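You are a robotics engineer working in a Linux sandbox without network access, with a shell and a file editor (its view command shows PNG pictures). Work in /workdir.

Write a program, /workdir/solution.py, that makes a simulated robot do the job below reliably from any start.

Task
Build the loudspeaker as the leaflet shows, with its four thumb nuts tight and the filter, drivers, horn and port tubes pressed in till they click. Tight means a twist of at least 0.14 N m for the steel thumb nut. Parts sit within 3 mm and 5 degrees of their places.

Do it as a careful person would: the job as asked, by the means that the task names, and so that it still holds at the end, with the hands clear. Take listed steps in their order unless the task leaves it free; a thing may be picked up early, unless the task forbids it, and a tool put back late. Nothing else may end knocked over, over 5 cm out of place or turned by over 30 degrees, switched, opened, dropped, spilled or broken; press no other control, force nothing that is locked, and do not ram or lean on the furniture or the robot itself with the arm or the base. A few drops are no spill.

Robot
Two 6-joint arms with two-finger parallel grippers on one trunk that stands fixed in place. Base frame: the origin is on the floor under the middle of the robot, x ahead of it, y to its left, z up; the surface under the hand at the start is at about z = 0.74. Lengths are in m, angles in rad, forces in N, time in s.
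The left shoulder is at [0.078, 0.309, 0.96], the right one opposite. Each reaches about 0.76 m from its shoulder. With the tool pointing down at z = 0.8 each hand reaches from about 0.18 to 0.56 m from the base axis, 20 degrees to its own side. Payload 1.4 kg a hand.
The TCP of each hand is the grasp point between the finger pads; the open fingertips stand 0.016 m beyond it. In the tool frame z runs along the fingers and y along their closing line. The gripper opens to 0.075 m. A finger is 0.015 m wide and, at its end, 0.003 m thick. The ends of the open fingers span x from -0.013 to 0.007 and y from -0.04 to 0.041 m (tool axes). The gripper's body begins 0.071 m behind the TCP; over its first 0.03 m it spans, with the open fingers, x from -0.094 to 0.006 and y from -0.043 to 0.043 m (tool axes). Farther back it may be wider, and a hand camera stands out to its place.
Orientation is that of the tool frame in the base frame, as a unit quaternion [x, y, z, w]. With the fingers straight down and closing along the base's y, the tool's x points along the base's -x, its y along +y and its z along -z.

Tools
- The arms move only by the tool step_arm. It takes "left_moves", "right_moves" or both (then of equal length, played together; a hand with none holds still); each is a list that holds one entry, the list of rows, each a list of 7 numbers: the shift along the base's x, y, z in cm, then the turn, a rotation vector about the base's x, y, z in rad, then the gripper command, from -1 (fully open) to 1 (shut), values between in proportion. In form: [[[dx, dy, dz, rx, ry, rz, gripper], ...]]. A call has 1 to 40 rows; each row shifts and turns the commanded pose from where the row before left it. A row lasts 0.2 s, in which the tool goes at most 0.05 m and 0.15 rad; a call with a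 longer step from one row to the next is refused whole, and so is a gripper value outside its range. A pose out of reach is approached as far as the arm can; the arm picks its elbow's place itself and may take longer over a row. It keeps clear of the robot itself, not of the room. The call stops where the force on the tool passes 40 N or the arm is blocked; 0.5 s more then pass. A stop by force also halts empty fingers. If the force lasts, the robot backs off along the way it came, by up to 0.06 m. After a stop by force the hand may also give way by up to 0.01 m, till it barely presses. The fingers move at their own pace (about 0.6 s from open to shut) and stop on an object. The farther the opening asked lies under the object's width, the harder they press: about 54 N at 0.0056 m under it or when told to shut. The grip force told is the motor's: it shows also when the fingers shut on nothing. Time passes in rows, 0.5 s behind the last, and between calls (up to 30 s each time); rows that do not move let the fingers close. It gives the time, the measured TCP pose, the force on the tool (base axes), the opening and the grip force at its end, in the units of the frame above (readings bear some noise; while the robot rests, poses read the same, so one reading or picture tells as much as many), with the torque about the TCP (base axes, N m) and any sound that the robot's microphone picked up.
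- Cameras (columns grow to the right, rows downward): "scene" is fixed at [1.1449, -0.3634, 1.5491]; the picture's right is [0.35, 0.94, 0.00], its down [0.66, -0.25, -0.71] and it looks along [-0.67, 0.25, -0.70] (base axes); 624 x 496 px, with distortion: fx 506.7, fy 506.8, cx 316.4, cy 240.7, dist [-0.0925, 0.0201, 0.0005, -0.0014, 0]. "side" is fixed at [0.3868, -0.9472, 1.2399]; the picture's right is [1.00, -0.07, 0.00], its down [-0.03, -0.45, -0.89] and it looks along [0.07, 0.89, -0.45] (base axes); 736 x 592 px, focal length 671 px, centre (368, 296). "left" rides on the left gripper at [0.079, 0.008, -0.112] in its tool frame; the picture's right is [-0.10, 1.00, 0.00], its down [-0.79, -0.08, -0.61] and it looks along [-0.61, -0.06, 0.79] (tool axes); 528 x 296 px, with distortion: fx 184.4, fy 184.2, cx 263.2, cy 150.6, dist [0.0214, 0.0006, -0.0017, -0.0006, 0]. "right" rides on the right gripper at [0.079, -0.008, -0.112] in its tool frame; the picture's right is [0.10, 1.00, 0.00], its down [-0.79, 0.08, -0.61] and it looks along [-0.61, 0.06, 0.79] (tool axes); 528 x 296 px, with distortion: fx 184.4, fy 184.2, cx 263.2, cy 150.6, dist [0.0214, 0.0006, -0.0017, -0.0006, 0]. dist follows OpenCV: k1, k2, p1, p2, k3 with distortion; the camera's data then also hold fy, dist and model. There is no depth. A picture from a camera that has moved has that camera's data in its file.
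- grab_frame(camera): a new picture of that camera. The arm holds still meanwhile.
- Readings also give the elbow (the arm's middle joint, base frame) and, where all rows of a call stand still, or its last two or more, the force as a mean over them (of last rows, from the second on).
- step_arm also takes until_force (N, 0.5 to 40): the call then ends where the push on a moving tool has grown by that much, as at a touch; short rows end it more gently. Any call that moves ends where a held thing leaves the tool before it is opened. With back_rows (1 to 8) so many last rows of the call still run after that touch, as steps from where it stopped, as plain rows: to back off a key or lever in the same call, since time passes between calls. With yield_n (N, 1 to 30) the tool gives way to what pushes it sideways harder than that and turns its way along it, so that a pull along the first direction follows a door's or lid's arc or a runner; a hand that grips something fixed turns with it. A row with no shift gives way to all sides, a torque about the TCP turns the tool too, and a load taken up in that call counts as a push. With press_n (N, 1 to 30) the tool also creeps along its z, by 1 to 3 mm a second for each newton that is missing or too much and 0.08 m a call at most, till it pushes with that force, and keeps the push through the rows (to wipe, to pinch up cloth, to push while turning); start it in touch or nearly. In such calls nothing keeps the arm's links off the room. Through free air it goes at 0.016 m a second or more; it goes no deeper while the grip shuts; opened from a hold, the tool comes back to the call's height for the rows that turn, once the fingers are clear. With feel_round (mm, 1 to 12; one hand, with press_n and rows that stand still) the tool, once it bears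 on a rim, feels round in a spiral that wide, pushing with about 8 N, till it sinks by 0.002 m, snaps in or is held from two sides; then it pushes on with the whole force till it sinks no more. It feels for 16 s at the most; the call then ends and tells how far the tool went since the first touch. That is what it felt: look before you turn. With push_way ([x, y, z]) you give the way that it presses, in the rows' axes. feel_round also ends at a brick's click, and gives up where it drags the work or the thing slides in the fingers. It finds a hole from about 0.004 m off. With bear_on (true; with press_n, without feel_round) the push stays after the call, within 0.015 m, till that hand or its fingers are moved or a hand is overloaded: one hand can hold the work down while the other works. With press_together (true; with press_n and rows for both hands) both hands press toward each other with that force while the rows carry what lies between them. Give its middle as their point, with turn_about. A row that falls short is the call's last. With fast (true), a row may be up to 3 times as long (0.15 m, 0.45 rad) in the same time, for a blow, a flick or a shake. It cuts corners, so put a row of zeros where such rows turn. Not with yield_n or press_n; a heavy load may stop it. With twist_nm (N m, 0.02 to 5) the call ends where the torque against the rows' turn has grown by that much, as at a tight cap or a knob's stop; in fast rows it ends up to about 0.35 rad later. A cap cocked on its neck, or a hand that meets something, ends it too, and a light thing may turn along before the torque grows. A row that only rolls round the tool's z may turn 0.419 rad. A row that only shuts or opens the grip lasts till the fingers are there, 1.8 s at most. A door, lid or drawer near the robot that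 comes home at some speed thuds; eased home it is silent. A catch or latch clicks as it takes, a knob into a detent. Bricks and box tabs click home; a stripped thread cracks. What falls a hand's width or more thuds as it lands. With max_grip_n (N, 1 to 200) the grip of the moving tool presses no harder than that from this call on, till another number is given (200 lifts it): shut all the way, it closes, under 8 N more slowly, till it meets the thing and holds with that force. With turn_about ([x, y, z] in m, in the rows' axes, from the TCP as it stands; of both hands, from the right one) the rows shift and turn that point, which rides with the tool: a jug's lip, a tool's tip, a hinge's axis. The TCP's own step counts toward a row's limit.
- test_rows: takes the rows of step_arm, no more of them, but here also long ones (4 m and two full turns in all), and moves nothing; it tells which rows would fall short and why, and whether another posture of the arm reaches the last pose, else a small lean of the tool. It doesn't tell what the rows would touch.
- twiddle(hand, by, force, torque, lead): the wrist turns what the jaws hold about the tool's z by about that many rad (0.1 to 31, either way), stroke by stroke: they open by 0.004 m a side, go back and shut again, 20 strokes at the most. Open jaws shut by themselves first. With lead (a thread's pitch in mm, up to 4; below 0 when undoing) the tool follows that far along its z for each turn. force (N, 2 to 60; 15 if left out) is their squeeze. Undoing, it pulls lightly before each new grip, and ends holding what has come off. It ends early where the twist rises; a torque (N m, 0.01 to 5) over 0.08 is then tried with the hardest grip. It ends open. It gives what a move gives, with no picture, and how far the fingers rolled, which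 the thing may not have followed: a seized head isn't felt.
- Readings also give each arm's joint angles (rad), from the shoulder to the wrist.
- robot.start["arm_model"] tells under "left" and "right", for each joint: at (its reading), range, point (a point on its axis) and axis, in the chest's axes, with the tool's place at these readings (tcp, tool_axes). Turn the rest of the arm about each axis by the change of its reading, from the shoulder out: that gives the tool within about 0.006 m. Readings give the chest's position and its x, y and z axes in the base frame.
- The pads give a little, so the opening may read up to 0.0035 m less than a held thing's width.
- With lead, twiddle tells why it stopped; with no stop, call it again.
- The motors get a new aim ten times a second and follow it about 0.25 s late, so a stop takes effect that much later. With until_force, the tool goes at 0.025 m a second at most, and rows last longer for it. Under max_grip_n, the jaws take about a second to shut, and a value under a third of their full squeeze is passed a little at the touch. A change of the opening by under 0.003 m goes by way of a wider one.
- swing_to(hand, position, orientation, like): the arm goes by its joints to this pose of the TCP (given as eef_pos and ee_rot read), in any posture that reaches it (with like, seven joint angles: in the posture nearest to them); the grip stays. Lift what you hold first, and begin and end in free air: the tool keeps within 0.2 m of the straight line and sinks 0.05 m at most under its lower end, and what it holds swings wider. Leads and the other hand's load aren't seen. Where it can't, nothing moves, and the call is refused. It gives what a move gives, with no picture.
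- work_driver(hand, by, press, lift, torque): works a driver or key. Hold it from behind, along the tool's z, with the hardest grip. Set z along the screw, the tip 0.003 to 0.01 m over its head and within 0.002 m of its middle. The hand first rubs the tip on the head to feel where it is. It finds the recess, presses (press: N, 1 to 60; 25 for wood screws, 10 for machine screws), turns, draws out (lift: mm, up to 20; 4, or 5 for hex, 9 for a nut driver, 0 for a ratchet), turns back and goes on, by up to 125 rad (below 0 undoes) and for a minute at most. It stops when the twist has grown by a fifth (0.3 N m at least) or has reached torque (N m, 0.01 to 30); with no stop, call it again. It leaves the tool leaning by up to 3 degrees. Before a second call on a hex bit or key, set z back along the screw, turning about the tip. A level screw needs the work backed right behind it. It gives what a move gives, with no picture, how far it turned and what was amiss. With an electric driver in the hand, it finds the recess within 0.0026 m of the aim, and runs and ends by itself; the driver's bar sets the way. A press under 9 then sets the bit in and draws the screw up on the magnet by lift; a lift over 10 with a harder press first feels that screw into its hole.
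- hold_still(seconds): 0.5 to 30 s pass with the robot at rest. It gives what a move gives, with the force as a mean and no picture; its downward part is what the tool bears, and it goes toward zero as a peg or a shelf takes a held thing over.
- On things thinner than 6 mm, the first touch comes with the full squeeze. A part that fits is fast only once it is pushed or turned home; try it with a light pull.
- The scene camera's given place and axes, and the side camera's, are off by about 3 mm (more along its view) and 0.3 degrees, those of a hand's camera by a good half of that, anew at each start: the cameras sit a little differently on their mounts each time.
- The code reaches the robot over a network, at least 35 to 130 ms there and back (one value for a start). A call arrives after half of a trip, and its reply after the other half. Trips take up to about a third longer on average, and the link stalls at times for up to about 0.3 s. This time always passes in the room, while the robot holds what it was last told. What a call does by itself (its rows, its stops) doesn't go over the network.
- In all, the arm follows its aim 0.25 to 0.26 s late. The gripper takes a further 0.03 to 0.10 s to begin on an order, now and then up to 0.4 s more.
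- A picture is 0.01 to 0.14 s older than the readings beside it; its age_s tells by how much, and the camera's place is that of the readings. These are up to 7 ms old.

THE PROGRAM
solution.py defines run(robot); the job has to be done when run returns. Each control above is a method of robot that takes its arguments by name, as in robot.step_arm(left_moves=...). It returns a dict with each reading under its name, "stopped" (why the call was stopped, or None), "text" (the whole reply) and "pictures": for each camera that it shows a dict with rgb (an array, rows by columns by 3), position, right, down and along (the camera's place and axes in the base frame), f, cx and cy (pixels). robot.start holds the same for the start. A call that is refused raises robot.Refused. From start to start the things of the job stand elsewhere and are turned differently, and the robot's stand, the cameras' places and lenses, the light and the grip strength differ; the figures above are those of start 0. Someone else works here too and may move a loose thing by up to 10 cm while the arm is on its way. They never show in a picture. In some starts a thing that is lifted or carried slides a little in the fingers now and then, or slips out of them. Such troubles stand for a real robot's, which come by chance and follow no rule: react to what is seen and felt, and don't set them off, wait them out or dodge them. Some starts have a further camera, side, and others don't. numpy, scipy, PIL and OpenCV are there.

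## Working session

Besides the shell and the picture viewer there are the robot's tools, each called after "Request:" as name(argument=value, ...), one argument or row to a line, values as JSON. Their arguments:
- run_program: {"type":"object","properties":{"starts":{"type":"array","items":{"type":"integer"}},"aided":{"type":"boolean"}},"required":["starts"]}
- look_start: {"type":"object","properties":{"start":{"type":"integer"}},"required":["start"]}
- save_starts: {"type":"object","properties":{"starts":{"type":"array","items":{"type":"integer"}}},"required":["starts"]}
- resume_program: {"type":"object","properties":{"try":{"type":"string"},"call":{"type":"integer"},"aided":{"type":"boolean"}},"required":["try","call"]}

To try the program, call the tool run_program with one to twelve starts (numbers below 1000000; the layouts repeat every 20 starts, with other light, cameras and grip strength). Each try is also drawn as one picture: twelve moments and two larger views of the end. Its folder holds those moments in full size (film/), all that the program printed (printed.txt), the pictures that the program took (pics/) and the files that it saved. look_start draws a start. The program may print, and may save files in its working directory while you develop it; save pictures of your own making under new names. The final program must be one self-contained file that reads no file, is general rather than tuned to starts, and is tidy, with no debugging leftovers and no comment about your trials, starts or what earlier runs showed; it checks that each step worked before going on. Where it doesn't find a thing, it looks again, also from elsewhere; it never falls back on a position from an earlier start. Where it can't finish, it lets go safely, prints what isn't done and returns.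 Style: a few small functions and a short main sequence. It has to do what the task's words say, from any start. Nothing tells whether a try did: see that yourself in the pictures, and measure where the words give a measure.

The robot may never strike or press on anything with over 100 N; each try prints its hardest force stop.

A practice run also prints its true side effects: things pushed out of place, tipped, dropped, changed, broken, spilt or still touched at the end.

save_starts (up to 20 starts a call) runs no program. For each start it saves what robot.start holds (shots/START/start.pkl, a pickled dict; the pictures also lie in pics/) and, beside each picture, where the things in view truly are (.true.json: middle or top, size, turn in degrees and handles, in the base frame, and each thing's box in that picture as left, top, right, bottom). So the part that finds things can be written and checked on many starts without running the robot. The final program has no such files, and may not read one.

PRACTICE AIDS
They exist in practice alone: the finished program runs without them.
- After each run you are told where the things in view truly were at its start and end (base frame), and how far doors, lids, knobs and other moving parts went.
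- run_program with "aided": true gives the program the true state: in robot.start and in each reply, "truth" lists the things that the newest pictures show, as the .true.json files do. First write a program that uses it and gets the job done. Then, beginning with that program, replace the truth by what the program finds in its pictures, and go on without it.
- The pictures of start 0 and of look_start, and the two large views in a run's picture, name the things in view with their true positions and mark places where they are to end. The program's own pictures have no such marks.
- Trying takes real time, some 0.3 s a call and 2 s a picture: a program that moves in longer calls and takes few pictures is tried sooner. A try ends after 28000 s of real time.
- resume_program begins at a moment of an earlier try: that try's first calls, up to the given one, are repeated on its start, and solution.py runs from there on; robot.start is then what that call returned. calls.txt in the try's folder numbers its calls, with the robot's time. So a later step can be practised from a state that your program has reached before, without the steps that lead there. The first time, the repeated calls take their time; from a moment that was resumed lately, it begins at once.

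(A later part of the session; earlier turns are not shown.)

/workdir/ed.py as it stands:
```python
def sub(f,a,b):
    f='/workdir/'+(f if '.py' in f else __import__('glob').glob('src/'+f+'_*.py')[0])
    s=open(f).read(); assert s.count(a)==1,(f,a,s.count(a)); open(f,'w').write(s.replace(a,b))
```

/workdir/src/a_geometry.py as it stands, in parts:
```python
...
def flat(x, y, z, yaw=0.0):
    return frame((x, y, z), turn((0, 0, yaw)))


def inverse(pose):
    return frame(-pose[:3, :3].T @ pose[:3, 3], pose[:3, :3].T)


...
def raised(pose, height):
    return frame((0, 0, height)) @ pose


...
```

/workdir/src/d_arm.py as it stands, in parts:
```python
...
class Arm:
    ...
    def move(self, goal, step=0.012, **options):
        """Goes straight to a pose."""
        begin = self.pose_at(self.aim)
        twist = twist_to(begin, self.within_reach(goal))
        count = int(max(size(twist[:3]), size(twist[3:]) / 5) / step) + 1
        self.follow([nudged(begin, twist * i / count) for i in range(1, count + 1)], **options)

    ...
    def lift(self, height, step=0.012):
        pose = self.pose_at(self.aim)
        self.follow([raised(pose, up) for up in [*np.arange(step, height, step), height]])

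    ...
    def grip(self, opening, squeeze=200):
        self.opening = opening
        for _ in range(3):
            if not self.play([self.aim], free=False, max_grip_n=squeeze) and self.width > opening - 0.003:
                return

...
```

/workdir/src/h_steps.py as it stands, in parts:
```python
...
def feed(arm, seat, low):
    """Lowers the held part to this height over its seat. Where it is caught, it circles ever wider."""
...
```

```bash
cd /workdir; sed -n '/checkpoint 1/,/checkpoint 3/p' runs/030_start95/log.txt | cut -c1-150 | head -150
```

```text
== checkpoint 1 at call 45 t=69.8
#45 t=69 TAKE brace right worth 0.56 lean 34 drop 0 [625.9 -403.4 748.0]
  #47 look r 0.79/601  [0.7 -0.8 0.8 0.2 -0.3 0.1] bra 0.74/140
  #50 look r 0.81/679  [0.2 -0.4 0.3 0.1 -0.0 0.0] bra 0.79/150
  #51 taken [-0.0 -0.3 0.0] w5.1 F[-0.5 1.9 4.1] Mz-0.49 tilt 12
  #53 drawn w4.8 F[-0.7 0.0 -0.1] Mz0.06 13
  #55 look r 0.83/1502  [1.2 -0.9 -0.5 -0.1 -0.0 0.3] 
    #58 r1.0 f1.5 [-58.1 184.0 22.6] T[-56.8 183.4 22.0 -7.0 1.0] w5.5 F[0.2 -0.7 1.1] Mz-0.06
    #59 r1.0 f1.5 [-55.2 179.8 19.6] T[-55.3 179.2 21.0 -7.0 0.0] w5.5 F[-0.4 -0.4 4.3] Mz-0.02
    #60 r1.0 f1.5 [-55.2 177.9 19.6] T[-54.5 178.1 21.0 -7.0 0.0] w5.5 F[0.2 3.1 3.7] Mz-0.08
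  #63 squared [2.8 0.0 4.8 -0.0 0.2 0.0] level 52.2 w4.8 F[0.5 0.0 0.4] Mz0.02 1
  #65 look r 0.81/750  [-0.2 -0.1 -0.5 -0.1 0.1 0.1] cab 0.82/482
  #65 held 0.82/110 [-0.3 -0.2 -0.0 -0.1 0.1 0.2] vs grasp [-0.3 -0.0 0.1]
  #67 look r 0.81/753  [0.3 0.3 0.6 0.0 -0.1 0.0] cab 0.81/497
  #67 held 0.83/111 [1.1 -0.0 0.0 0.0 0.7 -0.1] vs grasp [0.8 0.0 0.8]
  #67 lined [0.3 -1.9 67.1] cab [-0.3 1.9 67.1] T[0.4 1.1 68.0 0.0 0.0]
    #68 r0.5 f0.5 [-1.9 1.4 57.4] T[-1.7 0.3 59.0 0.0 1.0] w4.7 F[-8.6 -4.6 -2.4] Mz-0.10
    #69 r0.5 f0.5 [-2.0 0.9 50.8] T[-0.7 0.2 52.0 0.0 1.0] w4.7 F[-7.1 -4.1 0.1] Mz-0.05
    #70 r0.5 f0.5 [-1.0 0.3 43.5] T[0.1 -0.9 44.0 0.0 1.0] w4.7 F[-4.4 -1.9 0.9] Mz-0.06
    #72 r0.5 f0.5 [-0.7 1.2 35.9] T[0.2 0.1 36.0 0.0 1.0] w6.0 F[5.4 4.3 -0.1] Mz-0.05
    #73 r0.5 f0.5 [-1.0 0.8 29.0] T[0.2 0.1 30.0 0.0 1.0] w6.0 F[-0.5 0.1 0.8] Mz-0.03
    #74 r0.5 f0.5 [-1.0 0.7 22.6] T[0.2 0.1 23.0 0.0 1.0] w6.0 F[1.0 1.8 0.5] Mz-0.04
    #75 r0.5 f0.5 [-0.5 0.6 17.9] T[0.2 0.1 18.0 0.0 1.0] w6.0 F[1.3 1.8 1.1] Mz-0.02
    #76 r0.5 f0.5 [-0.9 0.7 12.4] T[0.2 0.1 13.0 0.0 1.0] w5.8 F[-8.6 -3.3 1.4] Mz-0.06
    #77 r0.5 f0.5 [-0.3 0.8 5.5] T[0.2 0.1 6.0 0.0 1.0] w5.8 F[0.1 0.2 -0.3] Mz-0.01
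    #78 r0.5 f0.5 [-0.8 0.6 -0.5] T[0.1 -0.9 0.0 0.0 1.0] w5.8 F[0.6 1.4 -0.2] Mz-0.10
  #78 let go at [-0.8 0.6 -0.5] T[0.1 -0.9 0.0 0.0 1.0] w5.8 F[0.6 1.4 -0.2] Mz-0.10
  #82 look r 0.81/869  [0.9 0.4 0.4 0.0 -0.2 0.2] bra 0.80/107
#82 t=127 SET brace seen [-1.2 0.8 1.4 -0.4] T[0.1 -0.9 0.0 0.0 0.0] 
== checkpoint 2 at call 82 t=127.2
#82 t=127 TAKE brace right worth 0.36 lean 27 drop 0 [673.1 -402.6 747.9]
  #84 look r 0.78/337  [4.8 -3.1 0.8 -0.2 -1.0 -0.5] bra 0.76/151
  #86 look r 0.73/346  [2.0 0.5 0.8 0.1 -0.1 0.1] bra 0.71/156
  #88 taken [-0.1 0.5 0.1] w5.7 F[-3.6 2.7 5.9] Mz-0.50 tilt 20
  #90 drawn w4.9 F[-0.7 0.0 -0.9] Mz-0.03 25
  #92 look r 0.82/1508  [1.2 -1.4 -0.2 -0.1 -0.1 0.1] 
    #95 r1.0 f1.5 [8.3 178.5 25.9] T[10.1 183.0 21.0 -6.0 0.0] w5.5 F[0.4 1.6 3.3] Mz-0.09
    #96 r1.0 f1.5 [8.7 177.2 25.2] T[10.0 182.0 21.0 -7.0 0.0] w5.5 F[-1.3 1.3 6.0] Mz-0.05
    #97 r1.0 f1.5 [8.6 176.8 25.3] T[10.0 182.0 21.0 -7.0 0.0] w5.5 F[-0.8 -0.3 5.7] Mz0.00
  #100 squared [2.5 0.0 4.0 -0.0 0.5 -0.0] level 52.1 w5.0 F[-0.3 -0.5 -0.6] Mz0.00 1
  #102 look r 0.79/808  [0.2 0.7 0.1 0.0 0.0 0.2] cab 0.80/605
  #102 held 0.78/114 [0.6 -0.0 -0.3 -0.1 0.9 0.6] vs grasp [0.6 -0.3 0.9]
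  #104 look r 0.81/823  [0.9 -0.7 0.3 -0.1 -0.1 -0.1] cab 0.82/629 rig 0.33/20
  #104 held 0.77/112 [-0.5 0.1 0.4 -0.0 -0.8 -0.2] vs grasp [0.1 0.1 0.1]
  #106 lined [-0.4 -0.8 69.6] cab [0.4 0.8 69.6] T[0.6 6.9 70.0 0.0 0.0]
    #107 r0.5 f0.5 [-0.5 -0.4 65.0] T[0.4 4.9 66.0 0.0 0.0] w4.9 F[3.7 1.5 2.4] Mz-0.05
    #108 r0.5 f0.5 [-1.2 -0.8 65.9] T[0.4 4.9 66.0 0.0 0.0] w4.9 F[8.9 4.0 4.4] Mz-0.02
    #109 r2.0 f1.5 [-1.2 2.1 64.7] T[-0.4 7.0 65.0 1.0 1.0] w4.9 F[-10.3 -5.1 -1.1] Mz0.01
    #110 r2.7 f1.5 [-2.0 1.6 64.3] T[-0.4 7.0 65.0 0.0 0.0] w4.9 F[-9.0 -3.0 -0.5] Mz-0.06
    #111 r3.6 f1.5 [-0.1 3.0 64.7] T[0.8 8.9 65.0 0.0 0.0] w4.9 F[4.5 2.1 2.6] Mz0.05
    #112 r4.9 f1.5 [-1.2 2.4 64.7] T[-0.3 8.0 65.0 0.0 1.0] w4.9 F[-4.0 -0.4 0.2] Mz0.01
    #113 r6.6 f1.5 [-2.9 4.6 64.1] T[-2.0 10.2 64.0 0.0 1.0] w4.9 F[-5.0 -1.7 1.0] Mz-0.04
    #114 r9.0 f1.5 [-4.5 -3.7 65.1] T[-4.0 2.4 65.0 0.0 1.0] w4.9 F[-4.7 -0.9 0.2] Mz-0.03
    #115 r12.1 f1.5 [-9.4 7.1 64.0] T[-8.7 13.1 64.0 0.0 1.0] w4.9 F[1.4 1.1 1.3] Mz-0.05
  #117 look r 0.81/787  [0.4 -0.3 -0.1 -0.1 0.0 -0.0] cab 0.82/586
  #117 held 0.80/115 [1.0 -0.2 0.8 0.2 -0.6 -0.0] vs grasp [1.0 0.9 -0.5]
  #119 look r 0.80/846  [-0.0 0.3 -0.0 0.1 0.1 0.1] cab 0.81/645
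  #119 held 0.80/116 [-1.2 -0.1 0.3 0.0 -0.8 0.1] vs grasp [-0.1 1.2 -1.3]
  #120 lined [-0.3 -0.3 68.9] cab [0.3 0.3 68.9] T[1.5 5.8 69.0 0.0 2.0]
    #121 r0.5 f0.5 [-0.7 0.1 63.0] T[-0.5 6.0 63.0 0.0 2.0] w4.9 F[10.3 4.1 3.3] Mz-0.06
    #122 r0.5 f0.5 [-1.1 0.0 62.6] T[0.5 5.9 64.0 0.0 1.0] w4.9 F[-9.1 -2.4 0.0] Mz-0.09
    #123 r2.0 f1.5 [-1.1 2.7 62.3] T[-0.3 8.0 63.0 1.0 2.0] w4.9 F[-4.7 -0.8 -0.3] Mz-0.03
    #124 r2.7 f1.5 [-0.3 3.2 62.2] T[0.8 8.9 63.0 1.0 2.0] w4.9 F[-3.3 -0.6 0.0] Mz-0.02
    #125 r3.6 f1.5 [-0.3 3.8 62.1] T[0.8 8.9 62.0 1.0 2.0] w4.9 F[-7.6 -3.9 -0.7] Mz-0.01
    #126 r4.9 f1.5 [-1.9 5.3 61.6] T[0.1 11.0 62.0 0.0 2.0] w4.9 F[-4.9 -2.1 0.1] Mz-0.03
    #127 r6.6 f1.5 [-3.9 6.5 61.8] T[-2.8 12.3 62.0 1.0 2.0] w4.9 F[-8.7 -1.3 0.9] Mz-0.08
    #128 r9.0 f1.5 [-5.8 8.1 61.3] T[-4.7 12.6 61.0 1.0 3.0] w4.9 F[-7.4 -2.8 0.0] Mz0.02
    #129 r12.1 f1.5 [-8.2 7.0 61.5] T[-6.8 11.8 61.0 0.0 3.0] w4.9 F[-9.5 -1.8 0.2] Mz-0.05
  #131 look r 0.80/820  [0.3 -0.1 0.2 -0.1 -0.0 -0.1] cab 0.82/608 rig 0.41/22
  #131 held 0.81/114 [0.4 0.0 -0.2 0.0 0.2 -0.1] vs grasp [0.3 1.0 -1.1]
  #133 look r 0.78/848  [-0.1 0.8 -0.1 0.1 0.0 0.2] cab 0.79/641 rig 0.38/20
  #133 held 0.80/115 [0.0 0.0 0.2 -0.0 0.1 -0.0] vs grasp [0.3 1.2 -1.1]
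  #133 lined [-0.4 -1.0 70.5] cab [0.4 1.0 70.5] T[0.5 5.9 71.0 0.0 2.0]
    #134 r0.5 f0.5 [-0.8 1.6 62.4] T[-0.4 7.0 63.0 0.0 2.0] w4.9 F[7.4 4.0 2.2] Mz0.01
    #135 r0.5 f0.5 [-0.0 1.6 62.0] T[-0.4 7.0 63.0 0.0 1.0] w4.9 F[4.3 2.3 5.5] Mz0.01
    #136 r2.0 f1.5 [-0.3 1.3 62.3] T[-0.4 7.0 63.0 1.0 2.0] w4.9 F[-1.7 0.1 1.1] Mz-0.04
    #137 r2.7 f1.5 [1.6 1.1 62.4] T[2.6 6.6 63.0 1.0 2.0] w4.9 F[0.3 1.6 2.7] Mz-0.03
    #138 r3.6 f1.5 [0.8 1.7 61.7] T[1.6 6.8 63.0 0.0 2.0] w4.9 F[-8.4 -2.6 -0.6] Mz0.00
    #139 r4.9 f1.5 [-0.2 2.2 62.0] T[0.7 7.9 63.0 0.0 2.0] w4.9 F[-5.6 -1.5 1.2] Mz-0.01
    #140 r6.6 f1.5 [-1.8 2.3 61.9] T[-1.3 8.1 63.0 1.0 2.0] w4.9 F[-4.4 -2.1 -0.9] Mz-0.05
    #141 r9.0 f1.5 [-2.3 3.4 61.7] T[-1.1 9.1 62.0 1.0 2.0] w4.9 F[-4.8 -1.2 1.8] Mz-0.01
    #142 r12.1 f1.5 [-7.5 2.6 61.6] T[-6.3 7.7 62.0 0.0 2.0] w4.9 F[-6.3 -1.8 0.4] Mz-0.06
PRINT Trying again: the brace does not go in.
#143 t=260 TROUBLE dev.Trouble: the brace does not go in < set_in < move_part < fit_part
  #145 look r 0.82/1539  [0.9 -1.1 -0.2 -0.1 -0.1 0.1] 
  #145 held 0.83/114 [-0.3 -0.2 -0.3 0.1 0.2 -0.1] vs grasp [-0.0 0.8 -0.9]
  #147 lined [1.3 -0.9 25.6] cab [8.3 178.0 46.4] T[11.3 183.9 46.0 -7.0 2.0]
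  #148 let go at [8.8 178.6 21.4] T[11.3 183.9 21.0 -6.0 2.0] w4.9 F[-0.6 -0.1 1.3] Mz0.02
  #151 look r 0.82/1687  [0.5 -1.0 0.4 0.0 0.0 0.1] bra 0.77/117
  #153 look r 0.82/830  [0.2 -1.2 0.3 -0.1 0.0 0.0] 
  #155 look r 0.83/1734  [0.6 -1.0 0.1 -0.1 -0.1 -0.0] 
  guess 0.79 [382.6 -118.5 773.2]
#155 t=276 FOUND brace [382.6 -118.5 773.2] was [383.9 -119.2 773.1] true [377.0 -120.0 773.0 0.0]
#155 t=276 TAKE brace right worth 0.90 lean 27 drop 0 [382.6 -118.5 773.2]
  #157 look r 0.83/1676  [0.5 -0.3 0.1 0.0 -0.0 0.1] bra 0.81/151
  #159 look r 0.84/1577  [0.4 -0.7 -0.4 -0.1 -0.0 -0.0] bra 0.83/160
  #161 taken [-1.4 -0.5 -0.2] w4.8 F[1.5 -0.6 0.1] Mz0.05 tilt 0
  #163 drawn w4.8 F[0.0 -0.2 -2.2] Mz0.02 0
  #165 look r 0.83/1483  [0.4 0.0 -0.2 0.1 -0.0 0.1] 
    #168 r1.0 f1.5 [5.8 182.3 22.2] T[7.3 184.4 21.0 -6.0 2.0] w5.6 F[-1.4 0.0 3.0] Mz-0.05
    #169 r1.0 f1.5 [6.7 178.1 20.5] T[7.8 180.3 21.0 -7.0 0.0] w5.6 F[-6.0 -2.1 4.2] Mz-0.06
    #170 r1.0 f1.5 [7.0 177.7 20.9] T[7.7 179.3 21.0 -7.0 0.0] w5.6 F[0.3 0.2 7.5] Mz-0.07
  #173 squared [3.4 0.0 5.5 -0.0 0.1 -0.0] level 52.3 w5.0 F[0.4 0.9 1.1] Mz-0.02 1
  #175 look r 0.80/798  [-0.1 0.8 0.7 0.0 -0.1 0.1] cab 0.81/589
  #175 held 0.81/115 [0.3 -0.1 0.4 -0.1 -0.2 0.3] vs grasp [0.3 0.4 -0.2]
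  #177 look r 0.80/849  [0.2 0.0 -0.7 -0.1 0.1 -0.1] cab 0.82/652 rig 0.32/20
  #177 held 0.82/113 [0.2 0.1 0.2 -0.1 0.2 -0.1] vs grasp [0.6 0.7 0.1]
  #179 lined [-0.3 2.0 71.9] cab [0.3 -2.0 71.9] T[0.7 -0.2 73.0 0.0 0.0]
    #180 r0.5 f0.5 [-1.6 1.2 65.0] T[-0.9 3.0 66.0 0.0 0.0] w4.9 F[2.6 1.7 1.2] Mz-0.02
    #181 r0.5 f0.5 [-1.2 1.1 64.5] T[-0.9 3.0 66.0 0.0 0.0] w4.9 F[5.1 2.2 4.4] Mz-0.03
    #182 r2.0 f1.5 [-0.8 3.2 63.6] T[0.4 4.9 65.0 0.0 0.0] w4.9 F[-3.0 -0.6 0.6] Mz-0.06
    #183 r2.7 f1.5 [-0.3 2.9 64.1] T[0.4 4.9 65.0 0.0 0.0] w4.9 F[-4.7 -0.5 0.4] Mz-0.05
    #184 r3.6 f1.5 [-0.8 5.0 63.4] T[-0.4 7.0 65.0 0.0 1.0] w4.9 F[-1.6 1.1 2.2] Mz-0.01
    #185 r4.9 f1.5 [-1.4 4.2 63.8] T[-0.5 6.0 65.0 0.0 1.0] w4.9 F[-2.9 -1.4 0.9] Mz-0.04
    #186 r6.6 f1.5 [-1.8 5.7 63.3] T[-1.4 7.1 65.0 0.0 1.0] w4.9 F[-6.9 -1.9 0.8] Mz-0.03
    #187 r9.0 f1.5 [-5.8 -1.2 61.5] T[-5.2 0.5 63.0 0.0 1.0] w4.9 F[-2.9 -1.5 -1.2] Mz-0.02
    #188 r12.1 f1.5 [-12.0 -0.9 59.0] T[-11.3 0.3 61.0 -1.0 0.0] w4.9 F[-9.7 -2.9 -1.1] Mz-0.09
    #189 r0.5 f0.5 [-1.3 -1.2 52.9] T[-1.1 1.0 54.0 -1.0 0.0] w4.9 F[4.1 1.4 0.7] Mz-0.03
    #190 r0.5 f0.5 [-1.4 -0.9 46.8] T[-1.1 1.0 48.0 -1.0 0.0] w4.9 F[1.1 0.9 0.7] Mz-0.01
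    #191 r0.5 f0.5 [-0.9 -1.0 45.2] T[-1.1 1.0 47.0 -1.0 1.0] w4.9 F[-1.7 -0.4 -0.1] Mz-0.01
    #192 r2.0 f1.5 [0.1 -1.3 44.3] T[-0.1 0.9 45.0 0.0 0.0] w4.9 F[3.1 1.0 0.0] Mz-0.03
    #194 r0.5 f0.5 [0.1 -0.6 39.1] T[-0.1 0.9 41.0 0.0 0.0] w6.0 F[-5.9 -2.9 -1.2] Mz-0.01
    #195 r0.5 f0.5 [-0.6 -1.0 32.2] T[-0.1 0.9 33.0 0.0 1.0] w5.6 F[2.3 1.1 1.7] Mz-0.03
    #196 r0.5 f0.5 [-0.8 -1.3 28.1] T[-0.1 0.9 30.0 0.0 1.0] w5.6 F[-8.5 -3.4 0.1] Mz-0.04
    #197 r0.5 f0.5 [-0.6 -1.0 22.6] T[-0.1 0.9 24.0 0.0 1.0] w5.6 F[1.9 1.5 2.2] Mz-0.04
    #198 r0.5 f0.5 [-1.0 -1.3 18.5] T[-0.2 -0.1 19.0 0.0 1.0] w5.6 F[2.0 0.4 0.8] Mz-0.07
    #199 r0.5 f0.5 [-0.4 -1.1 12.4] T[-0.2 -0.1 14.0 0.0 0.0] w5.6 F[0.2 -0.1 1.3] Mz-0.04
    #200 r0.5 f0.5 [-0.3 -1.3 6.6] T[-0.2 -0.1 8.0 0.0 1.0] w5.6 F[1.9 1.3 0.3] Mz-0.03
    #201 r0.5 f0.5 [0.2 -1.1 1.8] T[-0.2 -0.1 3.0 0.0 1.0] w5.6 F[-2.5 -1.0 0.1] Mz-0.02
  #201 let go at [0.2 -1.1 1.8] T[-0.2 -0.1 3.0 0.0 1.0] w5.6 F[-2.5 -1.0 0.1] Mz-0.02
  #205 look r 0.80/891  [0.7 -0.2 1.0 -0.1 -0.2 0.3] bra 0.80/97
#205 t=361 SET brace seen [0.2 -0.7 0.7 0.1] T[-0.2 -0.1 0.0 0.0 0.0] 
== checkpoint 3 at call 205 t=361.6
```

```bash
cd /workdir; cat > t.py <<'E'
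from ed import sub
sub('h','''    """Feeds the held brace down its slots; a light grip lets them straighten it."""
    if not feed(arm, seat, 0.045):
        return False
    arm.grip(0, 6)
    if feed(arm, seat, 0.002):
        return True
''','''    """Feeds the held brace down its slots; a light grip lets them straighten it. It is seen end on, so it is tried back and forth."""
    for along in (0, 0.0035, -0.0035):
        spot = seat @ flat(0, along, 0)
        if along:
            arm.lift(0.008)
            arm.move(raised(spot, 0.07) @ inverse(arm.hold))
        if feed(arm, spot, 0.045):
            break
    else:
        return False
    arm.grip(0, 6)
    if feed(arm, spot, 0.002):
        return True
''')
E
python3 t.py; (timeout 550 python3 mock.py 19 18 > /tmp/m1.txt 2>&1 & timeout 550 python3 mock.py 10 3 > /tmp/m2.txt 2>&1; wait); cat /tmp/m1.txt /tmp/m2.txt; cat dev_solution.py
```

```text
19 filter {24: -6}
19 brace {29: -1}
19 nut {180: -2}
19 nut {250: -3, 254: -3, 258: -3, 262: -4, 266: -3, 270: -4, 276: -2, 280: -3, 284: -3, 288: -4, 292: -4, 296: -4, 300: -3, 304: -4, 308: -4}
19 nut {476: -2, 480: -3}
19 nut {577: -1, 581: -3, 585: -4, 589: -4}
19 driver {667: -5, 668: -3}
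19 driver {693: -4, 694: -1}
19 driver {709: -5, 710: -4}
19 driver {725: -4, 726: -4}
19 horn {750: -5, 751: -4}
19 port {776: -4}
19 port {792: -4, 793: -4}
19 calls 796 clock 1765 least elbow 0.61
18 filter {24: -5}
18 nut {180: -2}
18 nut {250: -4, 254: -4, 258: -4, 262: -4, 266: -3, 270: -4, 276: -2, 280: -3, 284: -4, 288: -4, 292: -4, 296: -3, 300: -4, 304: -4, 308: -4}
18 nut {476: -2, 480: -4}
18 nut {577: -1, 581: -3, 585: -4}
18 driver {655: -4, 656: -4}
18 driver {681: -4, 682: -1}
18 driver {697: -5, 698: -4}
18 driver {713: -4, 714: -4}
18 horn {739: -4, 740: -3}
18 port {765: -4}
18 port {781: -4, 782: -4}
18 calls 785 clock 1773 least elbow 0.61
10 filter {24: -5}
10 nut {174: -1, 178: -2}
10 nut {248: -2, 252: -2, 256: -2, 260: -2, 264: -2, 268: -2, 278: -2, 282: -3, 286: -4, 290: -4, 294: -4}
10 nut {419: -3}
10 nut {480: -2, 484: -2, 488: -2, 492: -2, 496: -2, 500: -2, 510: -3, 514: -4, 518: -4, 522: -4, 526: -4}
10 driver {611: -4, 612: -3}
10 driver {637: -4, 638: -2}
10 driver {654: -4, 655: -3}
10 driver {669: -4, 670: -4}
10 horn {694: -5, 695: -4}
10 port {719: -4, 720: -1}
10 port {735: -5, 736: -4}
10 calls 739 clock 1753 least elbow 0.61
3 filter {24: -6}
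3 nut {180: -2}
3 nut {250: -2, 254: -2, 258: -2, 262: -3, 266: -2, 270: -3, 280: -2, 284: -3, 288: -4, 292: -4, 296: -4, 300: -4, 356: -1, 360: -1, 364: -1, 368: -1}
3 nut {442: -1, 446: -2}
3 nut {537: -1, 541: -3, 545: -4}
3 driver {615: -4, 616: -4}
3 driver {640: -4, 641: -2}
3 driver {656: -4, 657: -3}
3 driver {672: -4, 673: -4}
3 horn {698: -4, 699: -2}
3 port {724: -4}
3 port {740: -4, 741: -4}
3 calls 744 clock 1750 least elbow 0.68
import sys; sys.path.insert(0,'/workdir')
from tracing import traced as run
```

```bash
cd /workdir && ls && wc -l src/*
```

```text
__pycache__
build.py
crowd.py
dev.py
dev_solution.py
dim.pkl
e1.py
ed.py
end022.txt
events.py
exp.py
exp2.py
f1.txt
f2.txt
faults.py
feas.py
fing.pkl
fing2.pkl
fr.py
free.pkl
freefit.py
jerr.py
jl.py
kin.py
lag.py
lib_dev.py
mock.py
mock2.py
nutdata.py
old
ov.py
padplan.py
padplan2.py
pics
poses.pkl
rec.py
rel.py
replay.py
runs
score.py
shapes.py
shots
solution.py
src
start0
t.py
t2.py
tracing.py
v
vis.py
   75 src/a_geometry.py
  228 src/b_shapes.py
  264 src/c_vision.py
  286 src/d_arm.py
  155 src/e_bench.py
  162 src/f_plan.py
  139 src/g_find.py
  398 src/h_steps.py
   35 src/i_main.py
 1742 total
```

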